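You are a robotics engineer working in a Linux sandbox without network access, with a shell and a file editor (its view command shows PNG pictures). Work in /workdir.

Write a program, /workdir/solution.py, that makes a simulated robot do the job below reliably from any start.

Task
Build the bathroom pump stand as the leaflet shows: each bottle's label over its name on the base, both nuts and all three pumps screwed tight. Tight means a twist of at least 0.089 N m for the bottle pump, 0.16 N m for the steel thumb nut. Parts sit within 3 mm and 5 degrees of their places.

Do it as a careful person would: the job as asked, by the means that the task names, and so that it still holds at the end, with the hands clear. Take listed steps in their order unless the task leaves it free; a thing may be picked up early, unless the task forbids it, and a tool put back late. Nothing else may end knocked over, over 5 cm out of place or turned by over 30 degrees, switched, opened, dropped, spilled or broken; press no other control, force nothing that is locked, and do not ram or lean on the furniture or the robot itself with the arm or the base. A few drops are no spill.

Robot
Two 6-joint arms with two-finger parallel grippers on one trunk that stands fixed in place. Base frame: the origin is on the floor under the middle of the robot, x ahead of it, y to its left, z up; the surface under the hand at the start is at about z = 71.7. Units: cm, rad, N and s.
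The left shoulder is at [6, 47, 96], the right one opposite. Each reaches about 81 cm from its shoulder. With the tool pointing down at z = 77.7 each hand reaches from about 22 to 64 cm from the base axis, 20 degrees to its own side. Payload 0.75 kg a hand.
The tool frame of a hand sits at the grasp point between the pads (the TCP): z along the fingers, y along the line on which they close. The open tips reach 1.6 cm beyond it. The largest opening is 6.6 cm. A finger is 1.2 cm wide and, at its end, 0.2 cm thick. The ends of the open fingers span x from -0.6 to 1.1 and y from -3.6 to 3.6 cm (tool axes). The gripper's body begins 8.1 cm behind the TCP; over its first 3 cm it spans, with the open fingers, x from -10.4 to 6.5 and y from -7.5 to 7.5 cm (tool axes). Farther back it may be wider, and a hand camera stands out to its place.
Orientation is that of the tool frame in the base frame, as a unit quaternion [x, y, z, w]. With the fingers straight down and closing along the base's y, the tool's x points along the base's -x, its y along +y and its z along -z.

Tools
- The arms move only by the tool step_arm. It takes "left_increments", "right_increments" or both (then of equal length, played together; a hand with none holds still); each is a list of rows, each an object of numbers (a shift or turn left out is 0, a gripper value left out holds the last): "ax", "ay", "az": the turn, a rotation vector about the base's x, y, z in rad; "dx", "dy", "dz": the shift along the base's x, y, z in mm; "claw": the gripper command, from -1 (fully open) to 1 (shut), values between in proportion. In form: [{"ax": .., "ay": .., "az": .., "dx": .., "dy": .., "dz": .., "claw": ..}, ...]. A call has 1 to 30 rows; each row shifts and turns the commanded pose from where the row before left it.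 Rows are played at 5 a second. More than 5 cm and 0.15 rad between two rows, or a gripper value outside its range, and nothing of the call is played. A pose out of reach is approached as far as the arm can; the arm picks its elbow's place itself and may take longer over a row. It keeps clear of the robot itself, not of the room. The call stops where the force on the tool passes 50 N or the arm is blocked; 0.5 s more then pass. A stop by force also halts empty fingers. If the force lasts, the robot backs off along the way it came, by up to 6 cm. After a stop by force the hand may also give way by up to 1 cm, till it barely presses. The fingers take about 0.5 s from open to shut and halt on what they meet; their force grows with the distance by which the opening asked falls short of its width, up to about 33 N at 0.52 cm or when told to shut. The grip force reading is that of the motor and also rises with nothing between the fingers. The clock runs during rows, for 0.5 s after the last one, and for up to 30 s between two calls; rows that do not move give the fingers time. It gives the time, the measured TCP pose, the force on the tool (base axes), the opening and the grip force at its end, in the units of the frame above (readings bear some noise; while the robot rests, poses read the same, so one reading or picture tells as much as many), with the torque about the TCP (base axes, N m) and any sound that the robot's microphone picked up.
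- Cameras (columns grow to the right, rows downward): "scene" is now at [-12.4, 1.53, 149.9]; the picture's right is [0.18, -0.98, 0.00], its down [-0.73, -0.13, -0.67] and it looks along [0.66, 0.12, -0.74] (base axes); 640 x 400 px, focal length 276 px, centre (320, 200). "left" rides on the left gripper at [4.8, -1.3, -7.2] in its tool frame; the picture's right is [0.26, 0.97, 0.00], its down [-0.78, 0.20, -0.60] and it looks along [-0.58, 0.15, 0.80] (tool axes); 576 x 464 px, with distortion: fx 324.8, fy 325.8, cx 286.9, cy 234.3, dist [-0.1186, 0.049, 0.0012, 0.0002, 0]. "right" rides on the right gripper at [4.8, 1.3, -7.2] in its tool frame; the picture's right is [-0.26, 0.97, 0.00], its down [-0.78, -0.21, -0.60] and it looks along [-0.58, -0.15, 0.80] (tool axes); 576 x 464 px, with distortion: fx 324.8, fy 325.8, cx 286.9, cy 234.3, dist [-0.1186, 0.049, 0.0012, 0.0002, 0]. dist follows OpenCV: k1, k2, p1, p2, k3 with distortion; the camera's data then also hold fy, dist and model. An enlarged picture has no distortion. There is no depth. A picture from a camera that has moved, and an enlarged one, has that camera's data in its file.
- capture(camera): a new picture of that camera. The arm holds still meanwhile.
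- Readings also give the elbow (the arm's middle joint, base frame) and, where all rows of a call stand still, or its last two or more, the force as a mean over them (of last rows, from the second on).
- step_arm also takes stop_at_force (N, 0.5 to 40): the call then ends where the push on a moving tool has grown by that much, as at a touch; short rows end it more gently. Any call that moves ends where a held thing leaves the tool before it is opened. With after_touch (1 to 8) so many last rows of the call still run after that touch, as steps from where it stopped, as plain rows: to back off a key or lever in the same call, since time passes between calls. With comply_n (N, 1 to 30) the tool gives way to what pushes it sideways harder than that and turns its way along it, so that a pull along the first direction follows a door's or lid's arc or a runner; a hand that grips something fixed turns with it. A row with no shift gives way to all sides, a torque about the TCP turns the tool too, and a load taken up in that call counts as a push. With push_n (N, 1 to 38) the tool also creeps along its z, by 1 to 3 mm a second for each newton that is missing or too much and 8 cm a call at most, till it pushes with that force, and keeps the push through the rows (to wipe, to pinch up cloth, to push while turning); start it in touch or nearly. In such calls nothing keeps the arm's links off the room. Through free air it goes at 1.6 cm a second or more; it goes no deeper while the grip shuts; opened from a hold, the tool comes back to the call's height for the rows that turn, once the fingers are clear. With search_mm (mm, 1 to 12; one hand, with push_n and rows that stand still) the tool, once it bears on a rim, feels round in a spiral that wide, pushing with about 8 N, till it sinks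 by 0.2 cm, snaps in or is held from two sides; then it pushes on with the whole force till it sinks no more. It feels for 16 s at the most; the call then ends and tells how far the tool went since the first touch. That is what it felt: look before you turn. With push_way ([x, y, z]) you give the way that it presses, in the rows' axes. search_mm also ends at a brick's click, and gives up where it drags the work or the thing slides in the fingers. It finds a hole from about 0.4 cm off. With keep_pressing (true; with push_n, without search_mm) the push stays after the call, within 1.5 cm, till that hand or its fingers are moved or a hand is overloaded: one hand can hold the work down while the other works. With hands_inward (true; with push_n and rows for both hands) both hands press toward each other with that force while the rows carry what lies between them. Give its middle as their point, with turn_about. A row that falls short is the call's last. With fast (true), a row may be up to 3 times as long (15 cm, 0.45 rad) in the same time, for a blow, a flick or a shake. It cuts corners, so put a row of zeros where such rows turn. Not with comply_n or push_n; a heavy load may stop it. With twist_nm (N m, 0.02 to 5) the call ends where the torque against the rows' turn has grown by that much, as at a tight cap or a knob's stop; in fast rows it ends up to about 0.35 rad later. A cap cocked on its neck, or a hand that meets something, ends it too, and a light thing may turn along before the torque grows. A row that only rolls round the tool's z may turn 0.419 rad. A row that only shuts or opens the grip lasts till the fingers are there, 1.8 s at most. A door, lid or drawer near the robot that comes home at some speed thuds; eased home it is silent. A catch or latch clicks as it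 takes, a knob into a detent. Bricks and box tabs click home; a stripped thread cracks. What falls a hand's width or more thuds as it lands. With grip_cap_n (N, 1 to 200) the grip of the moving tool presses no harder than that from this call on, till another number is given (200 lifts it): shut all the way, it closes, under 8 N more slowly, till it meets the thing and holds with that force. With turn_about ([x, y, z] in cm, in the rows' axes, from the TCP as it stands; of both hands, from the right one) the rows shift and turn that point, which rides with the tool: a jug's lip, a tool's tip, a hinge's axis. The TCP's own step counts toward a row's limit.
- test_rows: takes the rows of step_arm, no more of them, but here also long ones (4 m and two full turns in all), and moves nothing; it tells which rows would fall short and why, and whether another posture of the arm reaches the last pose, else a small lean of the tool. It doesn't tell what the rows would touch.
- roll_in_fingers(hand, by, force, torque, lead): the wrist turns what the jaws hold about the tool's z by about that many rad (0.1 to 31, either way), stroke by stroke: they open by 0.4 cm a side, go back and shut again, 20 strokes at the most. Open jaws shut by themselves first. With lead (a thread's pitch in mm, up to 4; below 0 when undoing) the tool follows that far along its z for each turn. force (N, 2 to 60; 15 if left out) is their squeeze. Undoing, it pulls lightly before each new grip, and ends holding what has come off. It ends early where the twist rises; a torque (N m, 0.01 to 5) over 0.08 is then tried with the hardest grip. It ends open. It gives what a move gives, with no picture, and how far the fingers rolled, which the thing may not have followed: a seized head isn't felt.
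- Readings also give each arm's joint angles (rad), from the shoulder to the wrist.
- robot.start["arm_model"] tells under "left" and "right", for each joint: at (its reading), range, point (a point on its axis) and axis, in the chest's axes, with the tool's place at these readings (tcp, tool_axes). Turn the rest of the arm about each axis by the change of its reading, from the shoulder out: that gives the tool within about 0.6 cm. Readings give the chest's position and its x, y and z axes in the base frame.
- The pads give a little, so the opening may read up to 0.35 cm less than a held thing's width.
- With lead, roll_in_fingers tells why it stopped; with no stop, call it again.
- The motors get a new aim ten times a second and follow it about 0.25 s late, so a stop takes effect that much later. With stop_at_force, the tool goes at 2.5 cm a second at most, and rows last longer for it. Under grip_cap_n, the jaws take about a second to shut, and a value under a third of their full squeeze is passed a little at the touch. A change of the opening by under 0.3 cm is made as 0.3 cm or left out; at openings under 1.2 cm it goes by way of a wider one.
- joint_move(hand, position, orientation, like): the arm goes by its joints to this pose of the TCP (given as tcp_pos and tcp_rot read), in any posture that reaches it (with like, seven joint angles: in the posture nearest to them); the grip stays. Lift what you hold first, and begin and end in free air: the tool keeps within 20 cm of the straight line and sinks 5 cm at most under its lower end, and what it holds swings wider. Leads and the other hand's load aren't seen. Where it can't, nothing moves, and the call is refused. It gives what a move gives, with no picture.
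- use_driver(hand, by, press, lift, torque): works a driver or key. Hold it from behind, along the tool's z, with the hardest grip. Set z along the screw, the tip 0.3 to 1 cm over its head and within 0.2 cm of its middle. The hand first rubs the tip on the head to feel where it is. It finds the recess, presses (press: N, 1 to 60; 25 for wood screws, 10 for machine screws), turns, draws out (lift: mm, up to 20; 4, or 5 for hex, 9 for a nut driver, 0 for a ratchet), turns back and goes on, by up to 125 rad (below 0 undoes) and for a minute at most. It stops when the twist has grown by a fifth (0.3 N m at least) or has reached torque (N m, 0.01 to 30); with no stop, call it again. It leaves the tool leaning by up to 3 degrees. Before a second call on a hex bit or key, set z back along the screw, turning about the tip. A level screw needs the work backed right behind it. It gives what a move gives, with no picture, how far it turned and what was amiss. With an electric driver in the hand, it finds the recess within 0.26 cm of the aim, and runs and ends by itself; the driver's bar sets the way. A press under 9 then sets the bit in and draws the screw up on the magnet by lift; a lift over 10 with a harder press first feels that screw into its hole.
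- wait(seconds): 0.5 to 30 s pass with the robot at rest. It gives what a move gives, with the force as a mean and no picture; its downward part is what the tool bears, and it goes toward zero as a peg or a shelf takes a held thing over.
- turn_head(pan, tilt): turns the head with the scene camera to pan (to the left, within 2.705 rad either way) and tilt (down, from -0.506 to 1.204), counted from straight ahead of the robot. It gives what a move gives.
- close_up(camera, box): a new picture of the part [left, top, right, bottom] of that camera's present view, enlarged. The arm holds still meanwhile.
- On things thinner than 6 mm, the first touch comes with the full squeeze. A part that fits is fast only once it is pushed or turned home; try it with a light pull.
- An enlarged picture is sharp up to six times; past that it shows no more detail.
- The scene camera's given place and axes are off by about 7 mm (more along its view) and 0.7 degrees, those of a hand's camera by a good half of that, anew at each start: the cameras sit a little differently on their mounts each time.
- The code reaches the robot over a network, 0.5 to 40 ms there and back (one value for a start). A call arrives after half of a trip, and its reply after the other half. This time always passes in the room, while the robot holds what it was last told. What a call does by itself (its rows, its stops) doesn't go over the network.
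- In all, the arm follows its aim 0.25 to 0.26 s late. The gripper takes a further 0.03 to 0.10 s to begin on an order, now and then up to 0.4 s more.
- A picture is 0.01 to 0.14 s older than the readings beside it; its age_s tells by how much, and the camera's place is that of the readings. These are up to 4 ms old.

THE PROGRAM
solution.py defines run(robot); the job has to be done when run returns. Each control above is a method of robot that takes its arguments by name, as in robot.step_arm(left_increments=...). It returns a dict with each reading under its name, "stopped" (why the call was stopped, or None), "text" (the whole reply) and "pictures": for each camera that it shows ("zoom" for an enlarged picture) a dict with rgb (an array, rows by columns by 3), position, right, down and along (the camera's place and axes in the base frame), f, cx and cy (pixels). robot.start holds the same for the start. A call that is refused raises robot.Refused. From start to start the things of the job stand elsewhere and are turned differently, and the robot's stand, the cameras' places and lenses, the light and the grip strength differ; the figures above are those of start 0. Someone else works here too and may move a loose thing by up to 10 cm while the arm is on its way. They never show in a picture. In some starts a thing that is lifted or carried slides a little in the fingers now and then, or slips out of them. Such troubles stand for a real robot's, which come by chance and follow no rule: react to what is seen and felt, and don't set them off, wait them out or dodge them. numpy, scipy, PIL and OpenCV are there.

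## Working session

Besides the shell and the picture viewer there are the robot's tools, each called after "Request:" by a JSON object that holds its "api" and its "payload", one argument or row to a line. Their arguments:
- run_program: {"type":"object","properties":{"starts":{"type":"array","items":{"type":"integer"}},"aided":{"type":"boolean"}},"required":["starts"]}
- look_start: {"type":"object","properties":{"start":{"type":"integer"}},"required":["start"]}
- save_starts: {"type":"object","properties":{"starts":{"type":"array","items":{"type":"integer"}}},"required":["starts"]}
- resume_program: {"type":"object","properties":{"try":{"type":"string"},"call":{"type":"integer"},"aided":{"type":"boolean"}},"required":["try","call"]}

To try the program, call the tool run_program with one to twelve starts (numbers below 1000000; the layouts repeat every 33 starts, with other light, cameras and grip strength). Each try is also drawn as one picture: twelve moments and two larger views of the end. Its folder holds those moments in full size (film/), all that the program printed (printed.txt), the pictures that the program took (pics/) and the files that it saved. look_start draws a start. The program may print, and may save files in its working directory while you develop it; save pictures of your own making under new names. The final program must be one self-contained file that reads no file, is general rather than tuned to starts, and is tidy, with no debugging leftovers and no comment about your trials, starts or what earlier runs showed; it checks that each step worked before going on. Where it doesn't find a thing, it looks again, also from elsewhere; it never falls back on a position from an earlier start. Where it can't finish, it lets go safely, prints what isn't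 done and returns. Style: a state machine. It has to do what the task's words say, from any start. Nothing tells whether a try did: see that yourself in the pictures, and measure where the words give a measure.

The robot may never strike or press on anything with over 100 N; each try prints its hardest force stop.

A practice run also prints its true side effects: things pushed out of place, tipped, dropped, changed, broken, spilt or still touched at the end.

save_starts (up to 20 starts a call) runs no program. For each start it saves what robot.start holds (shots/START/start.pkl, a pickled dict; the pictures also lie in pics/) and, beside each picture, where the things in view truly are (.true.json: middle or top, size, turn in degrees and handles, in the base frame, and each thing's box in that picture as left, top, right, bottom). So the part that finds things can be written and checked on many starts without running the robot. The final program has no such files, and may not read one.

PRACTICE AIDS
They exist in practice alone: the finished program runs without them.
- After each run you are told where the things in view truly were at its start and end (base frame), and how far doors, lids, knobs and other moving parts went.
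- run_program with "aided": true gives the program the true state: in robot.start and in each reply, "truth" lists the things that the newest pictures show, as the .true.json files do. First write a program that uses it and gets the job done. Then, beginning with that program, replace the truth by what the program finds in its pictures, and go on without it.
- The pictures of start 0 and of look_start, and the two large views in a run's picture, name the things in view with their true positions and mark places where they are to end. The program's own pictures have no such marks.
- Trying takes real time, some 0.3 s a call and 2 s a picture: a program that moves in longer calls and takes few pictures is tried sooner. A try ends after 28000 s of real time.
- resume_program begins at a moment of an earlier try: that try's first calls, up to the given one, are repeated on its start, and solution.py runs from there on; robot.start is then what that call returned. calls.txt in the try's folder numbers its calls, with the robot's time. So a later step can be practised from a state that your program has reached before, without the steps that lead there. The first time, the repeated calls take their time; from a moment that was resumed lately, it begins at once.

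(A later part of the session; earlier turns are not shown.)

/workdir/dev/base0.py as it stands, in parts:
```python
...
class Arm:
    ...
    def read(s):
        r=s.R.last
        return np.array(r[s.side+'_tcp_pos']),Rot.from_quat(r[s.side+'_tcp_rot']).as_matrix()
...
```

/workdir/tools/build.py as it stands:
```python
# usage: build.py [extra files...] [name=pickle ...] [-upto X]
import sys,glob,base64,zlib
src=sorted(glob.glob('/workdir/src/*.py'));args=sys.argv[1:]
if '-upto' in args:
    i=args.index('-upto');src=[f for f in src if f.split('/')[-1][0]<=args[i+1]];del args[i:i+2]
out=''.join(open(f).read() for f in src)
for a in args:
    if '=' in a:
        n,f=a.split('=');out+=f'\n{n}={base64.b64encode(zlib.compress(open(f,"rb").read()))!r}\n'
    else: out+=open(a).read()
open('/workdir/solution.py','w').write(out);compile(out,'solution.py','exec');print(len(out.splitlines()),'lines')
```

```bash
cd /workdir && head -c 29500 src/i_job.py
```

```text
# ---------------------------------------------------------------------------------------------
# The job, as a state machine
# ---------------------------------------------------------------------------------------------

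State = enum.Enum("State", "START CALIBRATE REVIEW CHOOSE EXPLORE EXAMINE GRASP CARRY SEAT SET_DOWN RELEASE "
                           "GRIP LIFT TURN RECOVER PUT_BACK INSPECT GIVE_UP FINISH END")

# A narrow place on a part's way into the stand: the z of the part's end that has to enter it, and
# the heights over the slot at which the part is aimed, to which it is led, and below which it is in.
Gate = collections.namedtuple("Gate", "end above into within")
GATES = {"bottle": [Gate(0, 2.3, 0.5, 1.05), Gate(0, 1.0, -0.3, 0.45)],
         "plate": [Gate(0, 2.75, 1.5, 2.0), Gate(0, 2.0, 0.8, 1.3), Gate(0, 1.0, -0.3, 0.45)],
         "nut": [Gate(0, 1.2, -0.1, 0.5)],
         "pump": [Gate(TUBE_END, 10.9, 9.3, 9.85), Gate(TUBE_END, 9.2, 7.6, 8.2), Gate(-2.2, 3.3, 1.7, 2.3),
                  Gate(0, 1.2, -0.3, 0.45)]}
LEEWAYS = {"bottle": np.array([0.02, 0.02, 0.2, 0.03, 0.03, 0.012]),
           "plate": np.array([0.02, 0.02, 0.2, 0.02, 0.02, 0.004]),
           "nut": np.array([0.02, 0.02, 0.15, 0.03, 0.03, 0.04]),
           "pump": np.array([0.03, 0.03, 0.2, 0.015, 0.015, 0.02]),
           "holder": np.array([0.1, 0.1, 0.15, 0.012, 0.012, 0.03])}

# A thread: the z of its seat, its pitch, the turn that it takes at least, the twist that counts as
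# tight and the one that is aimed at; the height, width, force and directions of the grip.
Thread = collections.namedtuple("Thread", "seat pitch run tight aim height width force closings")
THREADS = {"nut": Thread(NUT_SEAT, 0.1, 34.0, 0.16, 0.26, 2.05, 2 * NUT_RADIUS, 200, np.arange(24) * PI / 12),
           "pump": Thread(PUMP_SEAT, 0.4, 10.5, 0.089, 0.18, 2.35, 2 * COLLAR_RADIUS, 14, (-PI / 2, PI / 2))}
# A pump is tight after two full turns and this much more.
SPOUT_LEAD = 0.03


def anywhere(_):
    return True


class Job:
    """Each state is a method that does one step, checks it, and gives the next state."""

    def __init__(self, robot):
        self.rig = Rig(robot)
        self.world = World(self.rig.arms[0].shoulder[2])
        self.planner = Planner(self.rig.arms, self.world)
        self.driver = Driver(self.rig, self.planner)
        self.eyes = Eyes(self.rig, self.world, self.driver)
        self.thing = self.pick = self.place = self.aside = None
        self.span, self.offset = (0, 0), EYE
        self.tries = collections.Counter()
        self.calibrated = self.given_up = False

    def run(self, state=State.START):
        while state is not State.END:
            self.tries[state] += 1
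            try:
                state = getattr(self, state.name.lower())()
            except (Mishap, self.rig.robot.Refused) as trouble:
                print(f"{state.name.lower()}: {trouble}")
                state = State.RECOVER

    def start(self):
        """Takes the arms out of the scene camera's sight."""
        for arm in self.rig.arms:
            self.driver.park(arm)
        self.eyes.turn_head(0.95 if self.tries[State.START] % 2 else 1.05)
        return State.CALIBRATE if self.tries[State.START] < 5 else State.GIVE_UP

    def calibrate(self):
        world = self.world
        large = [world.leaflet, world.holder, world.base, world.plate] + world.bottles
        for thing in large:
            thing.lose()
        self.eyes.find(self.eyes.survey(), large)
        for _ in range(4):
            if world.base.pose is None:
                self.eyes.explore(world.base)
        self.calibrated = world.base.pose is not None and self.eyes.calibrate()
        return State.REVIEW if self.calibrated else State.START

    def review(self):
        self.eyes.review()
        return State.CHOOSE

    def choose(self):
        """Picks what to do next, keeping to the leaflet's order."""
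        world = self.world
        step = next(([t for t in step if not t.done] for step in world.steps if not all(t.done for t in step)), [])
        if self.given_up or not step:
            step = [world.holder] if world.holder_away else []
        if not step:
            return State.FINISH if self.given_up else State.INSPECT
        lost = [t for t in [world.base] + step + [world.holder] + world.parts if t.pose is None]
        if lost and self.tries[State.EXPLORE] < 8 or world.base in lost:
            return self._seek(lost[0])
        if self.tries[State.CHOOSE] > 250:
            return State.GIVE_UP
        self.thing = next((t for t in step if t.slot is not None), None)
        if self.thing:
            return State.GRIP
        strangers = [t for t in world.loose + [world.holder] if t.solid and not t.examined]
        if strangers and not self.given_up:
            hands = [arm.tool[:3, 3] for arm in self.rig.arms]
            self.thing = min(strangers, key=lambda t: norm(hands - t.pose[:3, 3], axis=1).min())
            return State.EXAMINE
        if step[0] in world.bottles:
            state = self._sort_bottles(step) or self._make_room()
            if state:
                return state
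        known = sorted((t for t in step if t.solid), key=lambda t: norm(t.pose[:3, 3] - world.base.pose[:3, 3]))
        for bold, thing in itertools.product((False, True), known):
            state = self._fetch(thing, bold=bold) or (not bold and self._clear_for(known) if thing is known[-1] else None)
            if state:
                return state
        return self._seek(lost[0]) if len(known) < len(step) else State.GIVE_UP

    def _seek(self, thing):
        self.thing = thing
        return State.EXPLORE if self.tries[State.EXPLORE] < 45 else State.GIVE_UP

    def _sort_bottles(self, bottles):
        """Tells the loose bottles apart by their colours, once all are found."""
        for bottle in bottles:
            if bottle.pose is None:
                return self._seek(bottle)
        for bottle, found in zip(bottles, sorted((dict(vars(b)) for b in bottles), key=lambda b: b["warmth"])):
            vars(bottle).update(found, name=bottle.name)
        return None

    def _make_room(self):
        """Takes away the small parts that the growing stand would put out of reach."""
        world = self.world
        for thing in world.nuts + world.pumps:
            if thing.solid and thing.solid.gap(world.base.solid, 14) < 14 and not self._stays_in_reach(thing, thing.pose):
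                state = self._fetch(thing, functools.partial(self._stays_in_reach, thing)) or self._clear_for([thing])
                if state:
                    return state
        return None

    def _stays_in_reach(self, thing, where):
        others = [t for t in self.world.loose + [self.world.holder] if t is not thing]
        with self.world.supposing([(thing, where)], others, finished=thing in self.world.nuts + self.world.pumps):
            return self.planner.can_take(thing)

    def _fetch(self, thing, aside=None, bold=False):
        """Plans to bring a thing to its slot, or to a place that aside accepts; gives the state to go on with."""
        if thing.moves > 7:
            return None
        if not thing.front_known:
            aside = aside or (lambda where: where[2, 2] > 0.9)
        route = self.planner.route(thing, aside=aside, bold=bold)
        if route:
            self.thing, self.aside, (self.pick, self.place) = thing, aside, route
        return route and State.GRASP

    def _clear_for(self, things, depth=2):
        """Plans to move something that keeps the hands from one of these things."""
        def frees(thing, blocker, others, where):
            with self.world.supposing([(blocker, where)], others):
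                free = self.planner.can_take(thing)
            return free and self._stays_in_reach(blocker, where)

        stuck = []
        for thing in things:
            blockers = self.planner.blockers(thing)
            for blocker in blockers:
                others = [t for t in blockers if t is not blocker]
                state = self._fetch(blocker, functools.partial(frees, thing, blocker, others))
                if state:
                    return state
            stuck += [t for t in blockers if t not in stuck + things]
        return self._clear_for(stuck, depth - 1) if stuck and depth else None

    def explore(self):
        """Seeks a lost thing: by turns with the arms out of the scene camera's sight, and with a hand."""
        if self.tries[State.EXPLORE] % 9 == 0:
            self.eyes.refuted.clear()
            return State.RECOVER
        self.eyes.explore(self.thing)
        return State.CHOOSE

    def examine(self):
        thing, world = self.thing, self.world
        self.eyes.examine(thing)
        if thing.pose is None:
            raise Mishap(f"the {thing.kind.name} isn't where it was thought")
        slot = world.slot_at(thing, thing.pose) if thing in world.parts else None
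        if slot is not None:
            world.mount(thing, slot)
        return State.CHOOSE

    def grasp(self):
        thing, (arm, grasp, _, _, opening, empty_way, loaded_way, _) = self.thing, self.pick
        self.driver.get_clear(arm)
        arm.set_opening(opening)
        self.driver.travel(arm, arm.solve(pose(empty_way[-1]) @ thing.pose @ grasp.tool))
        if not self.eyes.adjust(thing, [self.eyes.hand(arm, thing.solid.points)], (0.25, 0.25, 0.06, 0.015, 0.015, 0.03)):
            thing.doubt()
            raise Mishap(f"the {thing.name} isn't where it was")
        if thing is self.world.holder and self.world.holder_home is None:
            self.world.holder_home = thing.pose
        thing.moves += 1
        for other in [t for t in self.world.loose if t.solid.gap(thing.solid, 1.5) < 1.5]:
            other.examined = False
        self.driver.reach(arm, thing.pose @ grasp.tool, empty_way)
        self._take_hold()
        self.driver.pass_through(arm, arm.tool, loaded_way)
        return State.CARRY

    def _take_hold(self):
        thing, arm, grasp = self.thing, self.pick.arm, self.pick.grasp
        held = grasp._replace(tool=inv(thing.pose) @ arm.tool)
        arm.set_opening(0, grip_cap_n=200)
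        if not -0.45 < arm.opening - grasp.width < 0.25 or arm.opening < 0.08:
            arm.set_opening(self.pick.opening)
            raise Mishap(f"the fingers didn't close on the {thing.name}")
        arm.load = Load(thing, held, self.world.body(thing), thing.pose)

    def _replan(self, arm):
        """Looks at the load, and plans its place anew if it sits otherwise than planned; tells if it did."""
        self.eyes.see_load(arm)
        if self.place and norm(difference(arm.load.grasp.tool, self.place.grasp.tool) * (1, 1, 1, 5, 5, 5)) < 0.6:
            return False
        route = (self.planner.route(self.thing, arm, self.aside, bold=True)
                 or self.planner.route(self.thing, arm, anywhere, bold=True))
        if not route:
            raise Mishap(f"there is no place for the {self.thing.name}")
        self.place = route[1]
        return True

    def carry(self):
        arm = self.pick.arm
        self._replan(arm)
        where, way = self.place.where, self.place.loaded_way
        for grasp in (arm.load.grasp, self.place.grasp):
            q = arm.solve(pose(way[-1]) @ where @ grasp.tool)
            if q is not None:
                break
        self.driver.travel(arm, q)
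        if self._replan(arm):
            return State.CARRY
        return State.SET_DOWN if self.place.slot is None or self.thing is self.world.holder else State.SEAT

    def set_down(self):
        arm, where, leeway = self.place.arm, self.place.where, LEEWAYS["holder"]
        held = inv(arm.load.grasp.tool)
        self.driver.pass_through(arm, where @ inv(held), self.place.loaded_way[:1])
        arm.steer(held, shift(z=0.5) @ where, leeway, 0.4, 3)
        if arm.press(held, shift(z=-0.1) @ where, leeway)[2, 3] > where[2, 3] + 0.6:
            raise Mishap(f"the {self.thing.name} doesn't reach the table")
        return State.RELEASE

    def seat(self):
        """Leads the part through one narrow place after another; where it hangs, lifts it and aims anew."""
        arm, gates, misses, aimed = self.place.arm, GATES[self.thing.kind.name], 0, False
        self.offset = EYE
        self.eyes.see_stand(arm, self.place.where)
        self.driver.pass_through(arm, self._slot() @ arm.load.grasp.tool, self.place.loaded_way[:1])
        while self._height() > gates[-1].within:
            gate = next(gate for gate in gates if self._height() > gate.within)
            if not aimed:
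                self._aim(gate)
            aimed = self._lower(gate.end, gate.into) < gate.within or (misses % 3 == 2 and self._feel_in() < gate.within)
            if not aimed:
                misses += 1
                self._lower(gate.end, gate.above + 0.6)
                arm.take_stock()
                if misses > 11:
                    raise Mishap(f"the {self.thing.name} doesn't go in")
                self.offset = pose(put(turn_z(2.4 * misses), (0.12 * (misses > 2), 0, 0)))
        if self._height() > 0.2 and self.thing not in self.world.pumps:
            self._lower(0, gates[-1].into)
        return State.RELEASE

    def _slot(self):
        return self.world.base.pose @ self.offset @ self.place.slot

    def _height(self):
        """How high the part in the hand is over its slot."""
        arm = self.place.arm
        return (arm.tool @ inv(arm.load.grasp.tool))[2, 3] - self._slot()[2, 3]

    def _aim(self, gate):
        arm, aim = self.place.arm, shift(z=gate.end + gate.above)
        self.eyes.see_load(arm)
        self.eyes.see_stand(arm, self._slot() @ aim)
        arm.steer(inv(arm.load.grasp.tool) @ shift(z=gate.end), self._slot() @ aim, LEEWAYS[self.thing.kind.name], 0.08, 5)

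    def _lower(self, end, height):
        arm, leeway = self.place.arm, LEEWAYS[self.thing.kind.name]
        arm.press(inv(arm.load.grasp.tool) @ shift(z=end), self._slot() @ shift(z=end + height), leeway)
        return self._height()

    def _feel_in(self):
        """Lets the hand feel round for the opening under a light push."""
        arm = self.place.arm
        self.rig.call("step_arm", **{arm.side + "_increments": [{"dx": 0.0}] * 2}, push_n=5, search_mm=3,
                      push_way=[0, 0, -1])
        arm.forget_command()
        return self._height()

    def release(self):
        """Lets go, draws back, and sees whether the thing stays where it was put."""
        thing, world, arm = self.thing, self.world, self.place.arm
        mounts = self.place.slot is not None and thing is not world.holder
        world.move(thing, world.base.pose @ self.place.slot if mounts else self.place.where)
        if mounts and thing in world.pumps:
            thing.set_pose(pose(thing.pose[:3, 3], levelled(arm.tool @ inv(arm.load.grasp.tool))[:3, :3]))
        for other in [thing] + (world.riders() if thing is world.holder else []):
            other.doubt()
        arm.load, thing.twisted = None, 0.0
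        arm.relax()
        arm.set_opening(self.place.opening)
        self.driver.pass_through(arm, arm.tool, self.place.empty_way)
        if not (mounts and self._still_mounted(arm)):
            return State.EXAMINE
        return State.REVIEW if thing.done else State.GRIP

    def _still_mounted(self, arm):
        """Looks at the part on the stand and notes how it sits; tells whether it is in its place."""
        seen = self.eyes.see_mounted(arm, self.thing)
        slot = None if seen is None else self.world.slot_at(self.thing, seen)
        if slot is None:
            self.thing.doubt()
            return False
        self.world.mount(self.thing, slot)
        self.thing.set_pose(pose(seen[:3, 3], self.thing.pose[:3, :3]))
        return True

    def _turns_to_front(self):
        """The turns that would aim the spout of a pump that has to be set on anew; else nothing."""
        thing = self.thing
        turn = wrap(heading(thing.slot[:3, 0]) - SPOUT_LEAD)
        lifts = self.tries[State.LIFT, thing]
        amiss = abs(turn) > (0.05 if lifts < 3 else 0.09) and lifts < 5 and not (thing.twisted or thing.caught)
        return [turn, turn - 2 * PI * np.sign(turn)] if thing in self.world.pumps and (amiss or is_perched(thing.slot)) else []

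    def grip(self):
        """Brings the open fingers down round a nut or a pump's collar."""
        thing, turns = self.thing, self._turns_to_front()
        found = self.planner.stroke(thing, THREADS[thing.kind.name], turns or [2 * PI], 1.6 if turns else 0)
        self.tries[thing] += 1
        if not found or self.tries[thing] > 40:
            thing.caught = True
            return State.GRIP if turns and self.tries[thing] < 40 else State.GIVE_UP
        self.place, self.span = found
        arm, grasp, way = self.place.arm, self.place.grasp, self.place.empty_way
        self.driver.get_clear(arm)
        if abs(arm.opening - self.place.opening) > 0.3:
            arm.set_opening(self.place.opening)
        self.driver.travel(arm, arm.solve(pose(way[-1]) @ thing.pose @ grasp.tool))
        if not self._still_mounted(arm):
            raise Mishap(f"the {thing.name} isn't on its thread")
        if norm(difference(self.place.slot, thing.slot)[3:]) > 0.2 or bool(turns) != bool(self._turns_to_front()):
            return State.GRIP
        if not turns and (arm.idle_torque is None or not thing.twisted):
            arm.feel_idling()
        self.place = self.place._replace(where=pose(thing.pose[:3, 3], self.place.where[:3, :3]))
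        self.driver.reach(arm, self.place.where @ grasp.tool, way)
        return State.LIFT if turns else State.TURN

    def lift(self):
        """Lifts a pump's collar off its neck and turns it so that the spout will end at the front."""
        thing, world, arm, turns = self.thing, self.world, self.place.arm, np.array(self._turns_to_front())
        angles = np.clip(turns, *self.span)
        angle = angles[(np.abs(turns - angles) + 0.1 * np.abs(turns)).argmin()]
        x = min(world.pockets, key=lambda pocket: abs(pocket - thing.slot[0, 3]))
        slot = shift(x, 0, PUMP_SEAT + PUMP_TRAVEL) @ turn_z(heading(thing.slot[:3, 0]))
        self.tries[State.LIFT, thing] += 1
        self.pick = self.place = self.place._replace(slot=slot)
        self._take_hold()
        thing.doubt()
        self.offset, stand, thing.caught = EYE, self.eyes.stand_seen, True
        height = self._lower(0, 1.7)
        self.eyes.see_stand(arm, self._slot())
        if height < 0.9 or norm(difference(self.eyes.stand_seen, stand)) > 0.4:
            self._lower(0, 0)
            return State.RELEASE
        thing.caught = False
        arm.take_stock()
        arm.twist(inv(arm.load.grasp.tool), angle)
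        self.place = self.place._replace(slot=slot @ turn_z(-angle), where=self._slot() @ turn_z(-angle))
        return State.SEAT

    def turn(self):
        """One stroke: grips, turns clockwise as far as the wrist goes or till it is tight, and lets go."""
        thing, thread, arm = self.thing, THREADS[self.thing.kind.name], self.place.arm
        held, leeway, forth = inv(self.place.grasp.tool), LEEWAYS["nut"], self.span[1]
        arm.set_opening(0, grip_cap_n=200 if thing.twisted > 1.6 * thread.run else thread.force)
        if abs(arm.opening - thread.width) > 0.35:
            thing.doubt()
            raise Mishap(f"the fingers didn't close on the {thing.name}")
        arm.press(held, shift(z=-0.25 if thing.twisted < thread.run / 2 else -0.05) @ arm.tool @ held, leeway)
        angle, stopped = self._screw(held, forth)
        sunk = min(thing.slot[2, 3] - thread.seat, thread.pitch * angle / (2 * PI))
        self.world.mount(thing, shift(z=-sunk) @ thing.slot @ turn_z(-angle))
        arm.relax()
        arm.set_opening(self.place.opening)
        if thing in self.world.nuts and not stopped and thing.twisted < 1.4 * thread.run:
            arm.twist(held, -angle)
            arm.take_stock()
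            self.place = self.place._replace(where=shift(z=-sunk) @ self.place.where)
            arm.steer(held @ shift(z=1), self.place.where @ shift(z=1), leeway, 0.1, 3)
            return State.TURN
        self.driver.withdraw(arm)
        if not self._still_mounted(arm):
            raise Mishap(f"the {thing.name} has left its thread")
        thing.tight = thing.tight and thing.slot[2, 3] - thread.seat < (0.45 if thing.twisted > thread.run else 0.3)
        if thing.twisted > 3 * thread.run and not thing.tight:
            return State.GIVE_UP
        return State.REVIEW if thing.tight else State.GRIP

    def _screw(self, held, room):
        """Turns in ever smaller steps as the seat comes near; gives the turn, and whether the part has stopped."""
        thing, thread, arm = self.thing, THREADS[self.thing.kind.name], self.place.arm
        twists, angle = [0.0] * 6, 0.0
        while room - angle > 0.05:
            step = min(room - angle, 0.07 if twists[-1] > 0.08 else np.clip(thread.run - thing.twisted, 0.2, 1.2))
            twists.append(arm.twist(held, step) - arm.idle_torque)
            angle, thing.twisted = angle + step, thing.twisted + step
            reached = min(twists[-2:]) > thread.aim or twists[-1] > thread.aim + 0.06
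            if reached or min(twists[-6:]) > 0.1 or arm.opening < thread.width - 0.35:
                thing.tight = reached or np.mean(sorted(twists)[-3:]) > thread.tight + 0.05
                return angle, True
        return angle, False

    def recover(self):
        """After a mishap: tries again with what is held, or puts it down; takes empty hands out of the way."""
        for arm in self.rig.arms:
            if arm.holds and self.thing in self.world.pumps and self._is_in_bottle(arm):
                return State.RELEASE
            if arm.holds:
                self.tries[self.thing, self.thing.moves] += 1
                tries = self.tries[self.thing, self.thing.moves]
                if tries < 3:
                    self.driver.get_clear(arm)
                    self.world.move(self.thing, arm.tool @ inv(arm.load.grasp.tool))
                    self.eyes.review()
                    self.place, self.aside = None, self.aside or (anywhere if tries > 1 else None)
                    if self.world.base.solid and (tries == 1 or self.thing is not self.world.plate):
                        return State.CARRY
                if tries < 6:
                    return State.PUT_BACK
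            if arm.load:
                arm.load = None
                self.thing.lose()
            if arm.opening < FULL_OPENING - 0.3 and self.rig.reply[arm.side + "_grip_force"] > 5:
                arm.set_opening(arm.opening + 1.2)
        if self.tries[State.RECOVER] > 60:
            return State.FINISH
        for arm in self.rig.arms:
            self.driver.park(arm)
        return State.REVIEW if self.calibrated else State.START

    def _is_in_bottle(self, arm):
        aimed = self.place and self.place.slot is not None and self.world.base.solid
        return aimed and self.world.on_stand(arm.tool @ inv(arm.load.grasp.tool)) and self._height() < 2.3

    def put_back(self):
        """Takes the hand back to where it gripped, and as far down as its load allows."""
        arm, way = self.pick.arm, self.pick.loaded_way
        where = self.pick.where @ self.pick.grasp.tool @ inv(arm.load.grasp.tool)
        sag = arm.load.body.at(self.pick.where).low[2] - arm.load.body.at(where).low[2]
        self.place = self.pick._replace(where=shift(z=max(sag, 0)) @ where, slot=None)
        tool = self.place.where @ arm.load.grasp.tool
        self.driver.travel(arm, arm.solve(pose(way[-1]) @ tool))
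        self.driver.pass_through(arm, tool, [way[0], 0.1 * UP])
        return State.RELEASE

    def inspect(self):
        """With the hands clear, sees whether every part is still in its place."""
        for arm in self.rig.arms:
            self.driver.park(arm)
        self.eyes.review()
        for thing in self.eyes.misplaced() if self.world.base.solid else []:
            self.tries[State.INSPECT, thing] += 1
            if self.tries[State.INSPECT, thing] < 2:
                thing.doubt()
        finished = all(t.done for t in self.world.parts) and not self.world.holder_away
        return State.FINISH if finished else State.CHOOSE

    def give_up(self):
        if self.given_up or not self.calibrated:
            return State.FINISH
        self.given_up = True
        return State.CHOOSE

    def finish(self):
        for arm in self.rig.arms:
            with contextlib.suppress(Mishap, self.rig.robot.Refused):
                self.driver.park(arm)
        undone = [f"the {t.name} isn't {'in place' if t.slot is None else 'tight'}" for t in self.world.parts if not t.done]
        if self.world.holder_away:
            undone.append("the holder isn't back in its place")
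        print("Not done: " + "; ".join(undone) if undone else "The pump stand is built.")
        return State.END


def run(robot):
    Job(robot).run()
```

```bash
cd /workdir && tail -c +29501 src/i_job.py
```

```text
(no output)
```

```bash
cd /workdir && cat dev/rp.py dev/lib.py dev/trace.py dev/tw.py dev/p_1.py; cat tools/t.sh tools/f.sh tools/pic.py tools/ed.py; ls runs/033_start7
```

```text
# offline replay helpers: job,name=at('028_start0',call); play(job,name,nstates)
exec(open('/workdir/dev/lib.py').read())
exec(compile(open('/workdir/dev/trace.py').read(),'/workdir/dev/trace.py','exec'))
_ECHO[0]=True
def rundir(r): return glob.glob(f'/workdir/runs/{r}')[0] if '_start' in r else '/workdir/runs/%03d_start%s'%(int(r.split('.')[0]),r.split('.')[1])
def picture(run,n,name):
    return cv2.imread(f'{run}/pics/{n:03d}_{name}.png')[...,::-1].copy()
class Diverged(BaseException): pass
class Replay:
    class Refused(Exception): pass
    def __init__(s,run,n):
        s.run=run;s.start,L=pickle.load(open(run+'/log.pkl','rb'));s.all=L;s.L=[x for x in L if x[0]>n or (x[0]==n and isinstance(x[3],str))]
        s.picno={};k=0
        for x in L:
            if not isinstance(x[3],str) and x[3]['pictures']: k+=1;s.picno[x[0]]=k
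    def reply(s,n):
        r=dict(next(x[3] for x in s.all if x[0]==n and not isinstance(x[3],str)));r['pictures']={k:dict(p,rgb=picture(s.run,PICNO(s,n),k)) for k,p in r['pictures'].items()};return r
    def __getattr__(s,name):
        def f(**kw):
            if not s.L or s.L[0][1]!=name: raise Diverged(name)
            n,_,k,r=s.L.pop(0)
            if isinstance(r,str): raise s.Refused(r)
            return s.reply(n)
        return f
def PICNO(s,n): return sorted({int(os.path.basename(f).split('_')[0]) for f in glob.glob(s.run+'/pics/*.png')})[s.picno[n]]
def at(run,call):
    run=rundir(run);S=pickle.load(open(run+'/snaps.pkl','rb'))
    n,name,b=[x for x in S if x[0]<=call][-1] if isinstance(call,int) else [x for x in S if x[0]<=call[0] and x[1]==call[1]][-1]
    rec=_REC[0]=_Rec(Replay(run,n),n);job=_JOB[0]=_load(b,rec);return job,name
def play(job,name,count=1):
    try:
        for _ in range(count):
            try: name=getattr(job,name.lower())().name
            except Mishap: name='RECOVER'
    except Diverged as e: print('diverged',e)
    return name
FITS=[]
_hook(Fit,'__init__',lambda r,m,f,shape,guess,views,spread,reach=.5,others=(),*a,**k: FITS.append((f,shape,guess,views,others)))
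def showfit(k,s=1,g=.7):
    f,shape,guess,views,others=FITS[k];ims=[]
    for v in views:
        im=gam(cv2.resize(np.clip(v.rgb[...,::-1],0,255).astype(np.uint8),None,fx=s,fy=s,interpolation=cv2.INTER_CUBIC),g);draw(v,shape,guess,im,s,(255,255,0),others);ims.append(draw(v,shape,f.pose,im,s,(255,0,255),others))
    return ims
def quiet(): _ECHO[0]=False;_G['_dump']=lambda j:0
import glob,pickle,sys,os,time,json
for _f in sorted(glob.glob('/workdir/src/*.py')): exec(compile(open(_f).read(),_f,'exec'))
np.set_printoptions(precision=3,suppress=True,linewidth=220)
def draw(v,shape,M,im=None,s=1,col=(255,0,255),others=()):
    if im is None: im=cv2.resize(v.rgb[...,::-1].astype(np.uint8),None,fx=s,fy=s,interpolation=cv2.INTER_CUBIC)
    P,u,n,t=v.outline(shape,M,others)
    for a,b in zip(u,n):
        t=np.array([b[1],-b[0]])*1.5
        cv2.line(im,tuple(np.round(((a-t+.5)*s-.5)*16).astype(int)),tuple(np.round(((a+t+.5)*s-.5)*16).astype(int)),col,1,cv2.LINE_AA,4)
    return im
def dots(v,P,im=None,s=1,col=(255,0,255)):
    if im is None: im=cv2.resize(v.rgb[...,::-1].astype(np.uint8),None,fx=s,fy=s,interpolation=cv2.INTER_CUBIC)
    for a in v.project(P):
        if abs(a).max()<5000: cv2.circle(im,tuple(np.round(((a+.5)*s-.5)*16).astype(int)),12,col,-1,cv2.LINE_AA,4)
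    return im
def tile(ims,cols):
    h=max(i.shape[0] for i in ims);w=max(i.shape[1] for i in ims);rows=(len(ims)+cols-1)//cols
    O=np.zeros((h*rows,w*cols,3),np.uint8)
    for k,i in enumerate(ims): O[k//cols*h:k//cols*h+i.shape[0],k%cols*w:k%cols*w+i.shape[1]]=i
    return O
def gam(im,g=.5): return (255*(im/255.)**g).astype(np.uint8)
def truth_pose(t):
    return pose(t['centre'])@turn_z(rad(t['yaw']))
def hitmap(v,shape,M,others=(),s=2,pad=25):
    P,u,n,t=v.outline(shape,M,others);sc=v.f/np.median((P-v.eye)@v.camera[:3,2]);tol=max(1,.06*sc)
    o,st=v.find_edges(u,n,t,int(2*tol+.5));ok=(abs(o)<tol)&(st>.3)
    lo=np.maximum(u.min(0)-pad,0).astype(int);hi=(u.max(0)+pad).astype(int)
    im=gam(cv2.resize(np.clip(v.rgb[lo[1]:hi[1],lo[0]:hi[0],::-1],0,255).astype(np.uint8),None,fx=s,fy=s,interpolation=cv2.INTER_CUBIC),.7)
    for a,k in zip(u-lo,ok): cv2.circle(im,tuple(np.round(((a+.5)*s-.5)*16).astype(int)),20,(0,255,0) if k else (0,0,255),-1,cv2.LINE_AA,4)
    return im


import pickle as _pk, time as _time, traceback as _tb, sys as _sys, io as _io, zlib as _zl, base64 as _b64, types as _ty
np.set_printoptions(precision=2, suppress=True, linewidth=220)
_G = globals(); _OUT = []; _REC = [None]; _ECHO = [False]
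def _log(*a):
    r = _REC[0]; s = f'{r.n:4d} {r.clock:6.0f} ' if r else ''
    s += ' '.join(str(x) for x in a); _OUT.append(s)
    if _ECHO[0]: print(s)
def _strip(r):
    r = dict(r); r['pictures'] = {k: {a: b for a, b in p.items() if a != 'rgb'} for k, p in r.get('pictures', {}).items()}; return r
class _Rec:
    def __init__(s, robot, n=0):
        s.r = robot; s.log = []; s.Refused = robot.Refused; s.start = robot.start; s.n = n; s.clock = robot.start.get('clock', 0); s.truth = []
    def __getattr__(s, name):
        if name.startswith('_'): raise AttributeError(name)
        def f(**kw):
            try: r = getattr(s.r, name)(**kw)
            except s.Refused as e:
                s.log.append((s.n, name, kw, str(e))); raise
            s.n += 1; s.clock = r.get('clock', s.clock); s.log.append((s.n, name, kw, _strip(r)))
            if r.get('pictures') and 'truth' in r: s.truth = r['truth']
            return r
        return f
def _anything(where): return True
class _P(_pk.Pickler):
    def persistent_id(s, o):
        if isinstance(o, _Rec): return ('r', '')
        if isinstance(o, Kind): return ('k', o.name)
        if isinstance(o, State): return ('s', o.name)
        if isinstance(o, View): return ('v', (o.camera.tolist(),))
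        if isinstance(o, (type, Shape)) and id(o) in s.names: return ('g', s.names[id(o)])
        if isinstance(o, functools.partial) or isinstance(o, _ty.FunctionType) and o.__globals__ is _G: return ('g', '_anything')
        if isinstance(o, np.ndarray) and o.ndim == 3 and o.size > 400000: return ('z', o.shape)
class _U(_pk.Unpickler):
    def persistent_load(s, k):
        a, b = k
        if a == 'v': return View(dict(rgb=np.zeros((4, 4, 3)), f=1, cx=0, cy=0), np.array(b[0]))
        return s.robot if a == 'r' else KINDS[b] if a == 'k' else State[b] if a == 's' else np.zeros(b, np.uint8) if a == 'z' else _G[b]
def _dump(job):
    f = _io.BytesIO(); p = _P(f); p.names = {id(v): k for k, v in _G.items() if isinstance(v, Shape) or isinstance(v, type) and v.__module__ in (_G['__name__'], '__main__', 'builtins') and not hasattr(__import__('builtins'), k)}
    p.dump(job); return _zl.compress(f.getvalue(), 1)
def _load(b, robot):
    u = _U(_io.BytesIO(_zl.decompress(b))); u.robot = robot; return u.load()
def _nm(t):
    if t is None: return '-'
    W = _JOB[0].world; L = W.nuts if t in W.nuts else W.pumps if t in W.pumps else None
    return t.name.split()[0] + (str(L.index(t)) if L else '')
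def _ps(m):
    if m is None: return 'None'
    tilt = np.degrees(np.arccos(np.clip(m[2, 2], -1, 1)))
    return f'({m[0,3]:.2f},{m[1,3]:.2f},{m[2,3]:.2f} y{np.degrees(heading(m[:3, 0] if tilt < 45 else m[:3, 2])):.1f} t{tilt:.1f})'
def _ds(a, b):
    d = difference(a, b); return f'd[{d[0]:.2f} {d[1]:.2f} {d[2]:.2f}|' + ' '.join(f'{x:.1f}' for x in np.degrees(d[3:])) + ']'
def _vs(v):
    if v is None: return '-'
    z = (v.where @ v.grasp.tool)[:3, 2]
    return f"{v.arm.side[0]} w{v.grasp.width:.1f} t{np.degrees(np.arccos(np.clip(-z[2],-1,1))):.0f} o{v.opening-v.grasp.width:.1f} c{v.cost:.1f}" + (f' slot{v.slot[0,3]:.0f}' if v.slot is not None else f" @{v.where[0,3]:.0f},{v.where[1,3]:.0f}")
_TN = {'bottle': ('square', (0, 0, 6.7)), 'plate': ('collar plate', (0, 0, .25)), 'nut': ('steel thumb', (0, 0, .7)), 'pump': ('bottle pump', (0, -.72, -2.7)), 'holder': ('wooden pump', (0, 0, 5.35)), 'base': ('pump stand base', (0, 0, 6.9)), 'leaflet': ('pump stand leaf', (0, 0, 13.3))}
def _err(t):
    if t is None or t.pose is None or not _REC[0]: return ''
    key, c = _TN[t.kind.name]; c = put(t.pose, c); L = [x for x in _REC[0].truth if x['name'].startswith(key)]
    if not L: return ''
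    x = min(L, key=lambda x: norm(c - x['centre'])); return f"ERR{c - x['centre']} y{x['yaw']:.0f} t{x['tilt']}"
_JOB = [None]
def _hook(cls, name, after=None, before=None):
    if not hasattr(cls, name): return
    old = getattr(cls, name)
    def new(*a, **k):
        t0 = _time.process_time(); memo = before(*a, **k) if before else None
        r = old(*a, **k)
        if after:
            try: s = after(r, memo, *a, **k)
            except Exception as e: s = 'hookfail ' + repr(e)
            dt = _time.process_time() - t0
            if s: _log(' ' + name.strip('_').replace('init', ''), s, f'cpu{dt:.0f}' if dt > 3 else '')
        return r
    setattr(cls, name, new)
_SH = {id(v): k for k, v in _G.items() if isinstance(v, Shape)}
def _fit(r, m, f, shape, guess, views, *a, **k):
    who = _sys._getframe(2).f_code.co_name
    if who not in ('_search', 'refitted', '<listcomp>', '<genexpr>', 'review') and shape is not HOLDER: return f'fit<{who}> {_SH.get(id(shape), "")} q{f.quality:.2f} n{f.count} {_ds(f.pose, guess)}'
_hook(Fit, '__init__', _fit)
def _world(*a, **k): return ' '.join(f'{_nm(t)}' + ('?' if t.pose is None else f'({t.pose[0,3]:.0f},{t.pose[1,3]:.0f})') for t in _JOB[0].world.things if t.slot is None)
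_hook(Eyes, 'find', _world)
_hook(Eyes, 'examine', lambda r, m, s, t, *a, **k: f'{_nm(t)} {_ps(t.pose)} {_err(t)} w{t.warmth:.2f} front{t.front_known}')
_hook(Eyes, 'adjust', lambda r, m, s, t, *a, **k: f'{_nm(t)} {r} {_ps(t.pose)} {_err(t)}' if t.pose is not m else '', lambda s, t, *a, **k: t.pose)
_hook(Eyes, 'see_load', lambda r, m, s, arm, *a, **k: f'{_ps(arm.load.thing.pose)} {_err(arm.load.thing)} open{arm.opening}')
_hook(Eyes, 'see_stand', lambda r, m, s, *a, **k: f'{_ps(s.world.base.pose)} {_err(s.world.base)} drift{s.drift.nudge[[0,1,2]]} {np.degrees(s.drift.nudge[5]):.2f}')
_hook(Eyes, '_fit_mounted', lambda r, m, s, t, *a, **k: f'{_nm(t)} ' + (_ps(inv(s.world.base.last_pose) @ r) if r is not None else 'None') + _rel(t, a[0]))
def _rel(t, guess):
    if not _REC[0]: return ''
    key, c = _TN[t.kind.name]; L = [x for x in _REC[0].truth if x['name'].startswith(key)]; B = [x for x in _REC[0].truth if x['name'].startswith('pump stand base')]
    if not (L and B): return ''
    x = min(L, key=lambda x: norm(put(guess, c) - x['centre'])); return f" TRUE z{x['centre'][2] - c[2] - B[0]['foot_top_z'][0]:.1f} y{wrap(x['yaw'] - B[0]['yaw'], 360):.0f} t{x['tilt']}"
_hook(Job, '_lower', lambda r, m, s, end, h: f'to {h:.2f} at {r:.2f}')
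_hook(Job, '_screw', lambda r, m, s, *a: f'{r[0]:.2f} {r[1]} total {s.thing.twisted:.1f} tight {s.thing.tight} idle {s.place.arm.idle_torque:.3f}')
_hook(Eyes, 'calibrate', lambda r, m, s: f'{r} {_ps(s.world.base.pose)} {_err(s.world.base)} pockets {np.array(s.world.pockets)} scene {_ds(s.scene_error, EYE)}')
_hook(Calibration, 'update', lambda r, m, s: f'{norm(s.misfits(), axis=1).round(1)}' if len(s.sights) % 8 == 0 else '')
_hook(Planner, 'route', lambda r, m, s, t, bearer=None, aside=None, bold=False, **k: f'{_nm(t)} {"held " * bool(bearer)}{"aside " * bool(aside)}{"bold " * bool(bold)}' + (f'{_vs(r[0])} -> {_vs(r[1])}' if r else 'None'))
_hook(Planner, 'blockers', lambda r, m, s, t, *a, **k: f'{_nm(t)}: {[_nm(x) for x in r]}')
_hook(Planner, 'stroke', lambda r, m, s, t, *a: f'{_nm(t)} ' + (f'{_vs(r[0])} {np.array(r[1])} for {np.array(a[1])}' if r else 'None'))
_hook(Arm, 'steer', lambda r, m, s, held, target, *a, **k: f'{_REC[0].n - m} steps, miss {_ds(s.tool @ held, target)}', lambda *a, **k: _REC[0].n)
_hook(Arm, 'press', lambda r, m, s, held, target, *a, **k: f'miss {_ds(s.tool @ held, target)} F{s.rig.reply[s.side + "_wrist_force"]}')
_hook(Arm, 'set_opening', lambda r, m, s, w, **k: f'{s.side} {w:.1f} -> {s.opening} grip{s.rig.reply[s.side + "_grip_force"]}' if w == 0 else '')
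_hook(Arm, 'twist', lambda r, m, s, held, angle, *a, **k: f'{angle:.2f} torque {r:.2f} z{(s.tool @ held)[2,3]:.2f}')
_hook(Job, '_feel_in', lambda r, m, s, *a: f'{r:.2f} ' + s.rig.reply['text'][:160].replace('\n', ' '))
_SNAPS = []; _STOP = _G.get('STOP', None)
class _Halt(BaseException): pass
def _state(name):
    old = getattr(Job, name.lower())
    def new(job):
        rec = _REC[0]
        if _STOP and _STOP(job, name, rec): raise _Halt()
        if rec and not _ECHO[0]: _SNAPS.append((rec.n, name, _dump(job)))
        _log(name, _nm(job.thing)); t0 = _time.process_time()
        try: return old(job)
        except Exception as e:
            _log('!!', name, _nm(job.thing), repr(e)[:200], '@', '<'.join(f.name for f in _tb.extract_tb(e.__traceback__)[:0:-1] if f.name != 'new')); raise
    setattr(Job, name.lower(), new)
for _s in State:
    if _s.name != 'END': _state(_s.name)
def run(robot):
    rec = _REC[0] = _Rec(robot); t0 = _time.process_time(); say = print
    _G['print'] = lambda *a: _log('PRINT', *a)
    try:
        if 'SNAP' in _G:
            rec.n, name, blob = _pk.loads(_zl.decompress(_b64.b64decode(SNAP)))
            job = _JOB[0] = _load(blob, rec)
            if 'PATCH' in _G: name = PATCH(job) or name
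            job.run(State[name])
        else:
            job = _JOB[0] = Job(rec); job.run()
    except _Halt: _log('HALT')
    except BaseException: _log('!! CRASH', _tb.format_exc()); say(_tb.format_exc()[-700:])
    finally:
        _G['print'] = say
        open('trace.txt', 'w').write('\n'.join(_OUT) + '\n'); _pk.dump((rec.start, rec.log), open('log.pkl', 'wb')); _pk.dump(_SNAPS, open('snaps.pkl', 'wb'))
        say(f'calls {rec.n} clock {rec.clock:.0f} cpu {_time.process_time() - t0:.0f} mishaps {sum("!!" in l for l in _OUT)}', _OUT[-1][12:300])
__name__='x';exec(open('/workdir/dev/sv.py').read())
class FR:
    def __init__(s,st): s.start=st
def truth_world(s):
    V,T,L=survey(s);rig=Rig(FR(L[0][2]));rig.reply=[r for n,kw,r in L if 'left_tcp_pos' in r][-1];W=World(rig.arms[0].shoulder[2]);B=foot(T['base'][0]);W.table=B[2,3];W.base.set_pose(B)
    for t,k in((W.leaflet,'leaf'),(W.plate,'pl')):
        if k in T: t.set_pose(foot(T[k][0]))
    W.rest=REST.solid.at(W.plate.pose@shift(z=-REST_HEIGHT))
    def tilted(t,h): return pose(t['centre'])@turn_z(rad(t['yaw']))@turn_y(rad(t['tilt']))@shift(z=-h/2)
    t=T['hold'][0];W.holder.set_pose(tilted(t,10.7))
    for b,k in zip(W.bottles,('bw','co','sh')): b.set_pose(tilted(T[k][0],13.4))
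    for b,t in zip(W.nuts,T['nut']): b.set_pose(foot(t))
    for b,t in zip(W.pumps,T['pu']): b.set_pose(pump_truth(t))
    v=mosaic(s)[0];P=W.grid+(0,0,W.table);sh=v.shows(P,W.solids());c=v.look_up(P,W.solids());g=c/c.sum(1,keepdims=True)
    mid=norm(P[sh]-B[:3,3],axis=1)<25;W.bare[sh]=norm(g-np.median(g[mid],0),axis=1)<.025
    for t in W.parts:
        if t.solid: W.bare|=t.solid.distance(P+(0,0,.5))<3
    return rig,W,Planner(rig.arms,W),T
def desc(v):
    if v is None: return '-'
    z=(v.where@v.grasp.tool)[:3,2];return f"{v.arm.side[0]} w{v.grasp.width:.1f} t{np.degrees(np.arccos(-z[2])):.0f} o{v.opening-v.grasp.width:.1f} c{v.cost:.1f}"+('' if v.slot is not None else f" @{v.where[0,3]:.0f},{v.where[1,3]:.0f}")
def why(P,W,t):
    G=grasps_of(t.kind.name);hands=list(itertools.product(P.arms,G));c=P._strains([t.pose],G,.8)[0];names={id(x.solid):x.name for x in W.things};names[id(W.deck)]='deck';names[id(W.rest)]='rest';C=collections.Counter();best=(-9,)
    for k in np.flatnonzero(np.isfinite(c)):
        A,g=hands[k];T=t.pose@g.tool;q=A.inverse(T);op=g.width+.8;fl=min(W.table,t.solid.low[2])
        r=min([(p.gap(o,2)-m,n,names[id(o)]) for p,m,n in zip(A.parts(q,op),(0,.6,.8),'fpa') for o in W.solids()]+[(p.low[2]-m-fl,n,'table') for p,m,n in zip(A.parts(q,op),(0,.6,.8),'fpa')])
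        if r[0]<TIGHT: C[r[1]+':'+r[2]]+=1;best=max(best,(round(float(r[0]),2),)+r[1:])
        elif not P.way_out(A,T,op,W.solids(),fl): C['empty']+=1
        elif not P.visit(A,t,g,t.pose): C['loaded']+=1
        else: C['ok']+=1
    return dict(C),best
exec(open('/workdir/dev/tw.py').read())

for s in map(int,sys.argv[1:]):
    rig,W,P,T=truth_world(s);print('start',s,'bare',W.bare.sum())
    for group in W.steps:
        todo=[t for t in group if t.pose is not None];stuck=[]
        while todo:
            c=sorted([t for t in todo if t not in stuck],key=lambda t:norm(t.pose[:3,3]-W.base.pose[:3,3]))
            if not c: print('  STUCK',[(t.name,t.pose[:3,3].round()) for t in todo]);
            if not c:
                for t in todo: t.lose()
                break
            t=c[0];t0=time.time();r=P.route(t);dt=time.time()-t0
            if not r: stuck.append(t);print(f'   no route {t.name} {t.pose[:2,3].round()} {dt:.1f}s',why(P,W,t));continue
            stuck=[];t.moves+=1
            if dt>15 or r[0].cost>3 or r[1].cost>3 or '-v' in os.environ.get('V',''): print(f'   {t.name}: {desc(r[0])} -> {desc(r[1])} {dt:.1f}s')
            if r[1].slot is None and t.moves<4: t.set_pose(r[1].where);continue
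            if r[1].slot is None: print('  LOOP');todo.remove(t);continue
            W.mount(t,r[1].slot);todo.remove(t)
            if t.kind.name in('nut','pump'):
                t0=time.time();k=P.stroke(t,*((1.9,np.arange(24)*PI/12,2.4,0) if t.kind.name=='nut' else(2.4,[PI/2,-PI/2],3.,1.6)))
                lean=k and np.degrees(np.arccos(-k[0].grasp.tool[2,2]))
                if not k or lean>1: print('   stroke',t.name,k and(desc(k[0]),k[1:]),round(time.time()-t0,1))
                if t.kind.name=='pump': W.mount(t,shift(t.slot[0,3],0,PUMP_SEAT))
    print('  moves',[t.moves for t in W.parts])
# t.sh RUN.START FROM TO [exclude regex] [width]
r=$(printf "%03d" ${1%.*}); awk -v a=$2 -v b=$3 '$1>=a && $1<=b' /workdir/runs/${r}_start${1#*.}/trace.txt | sed 's/__init__ //; s/  */ /g' | grep -Ev "HOLDER|adjust holder|CHOOSE|PRINT [a-z]|${4:-zzzz}" | cut -c1-${5:-150}
export OMP_NUM_THREADS=1; (python3 dev/f_1.py 0 1 2 3 4 5 6 7 8 9 > /tmp/a.txt 2>&1 &  python3 dev/f_1.py 10 11 12 13 14 15 16 17 18 19 > /tmp/b.txt 2>&1; wait); cat /tmp/a.txt /tmp/b.txt
# pic.py RUN.START calls(comma) [scale] [cols] [gamma] -> v/a.png
import sys,cv2,numpy as np,glob
r,s=sys.argv[1].split('.');run='/workdir/runs/%03d_start%s'%(int(r),s);a=sys.argv[3:]+[None]*3;sc=float(a[0] or 1);cols=int(a[1] or 2);g=float(a[2] or .75);ims=[]
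import pickle,os
N=sorted({int(os.path.basename(f).split('_')[0]) for f in glob.glob(run+'/pics/*.png')})[1:];C=[x[0] for x in pickle.load(open(run+'/log.pkl','rb'))[1] if not isinstance(x[3],str) and x[3]['pictures']];M=dict(zip(C,N))
if len(C)!=len(N): print('counts differ',len(C),len(N))
for n in sys.argv[2].split(','):
    f=glob.glob(f'{run}/pics/{M[int(n)]:03d}_*.png')
    im=cv2.imread(f[0]);im=(255*(im/255.)**g).astype(np.uint8);im=cv2.resize(im,None,fx=sc,fy=sc,interpolation=cv2.INTER_AREA);cv2.putText(im,n,(4,18),0,.6,(255,0,255),2);ims.append(im)
h=max(i.shape[0] for i in ims);w=max(i.shape[1] for i in ims);cols=min(cols,len(ims));O=np.zeros((h*((len(ims)+cols-1)//cols),w*cols,3),np.uint8)
for k,i in enumerate(ims): O[k//cols*h:k//cols*h+i.shape[0],k%cols*w:k%cols*w+i.shape[1]]=i
cv2.imwrite('/workdir/v/a.png',O)
import re
def sub(f,old,new,count=1):
    import glob
    p=glob.glob(f'/workdir/src/{f}_*.py')[0] if len(f)==1 else '/workdir/'+f;s=open(p).read()
    assert s.count(old)>=1,('missing',f,old[:80]); assert count==0 or s.count(old)==count,('ambiguous',f,old[:80],s.count(old))
    open(p,'w').write(s.replace(old,new))
def setdef(f,name,new):
    """replaces def/class `name` (any indentation) up to the next thing of the same or lower indentation"""
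    import glob
    p=glob.glob(f'/workdir/src/{f}_*.py')[0];L=open(p).read().split('\n')
    hits=[i for i,l in enumerate(L) if re.match(r'\s*(def|class) '+name+r'\b',l)];assert len(hits)==1,(name,hits);i=hits[0];ind=len(L[i])-len(L[i].lstrip())
    j=i+1
    while j<len(L) and (not L[j].strip() or len(L[j])-len(L[j].lstrip())>ind): j+=1
    while not L[j-1].strip(): j-=1
    new=new.strip('\n').split('\n') if new.strip() else []
    if not new: j+=1+(ind==0)
    open(p,'w').write('\n'.join(L[:i]+new+L[j:]))
calls.txt
film
film.png
log.pkl
pics
printed.txt
snaps.pkl
solution.py
trace.txt
```

```bash
cd /workdir && python3 tools/build.py dev/trace.py && python3 -c "
import ast;ast.parse(open('solution.py').read())" && python3 -m pyflakes solution.py 2>/dev/null | head
```

```text
2823 lines
```

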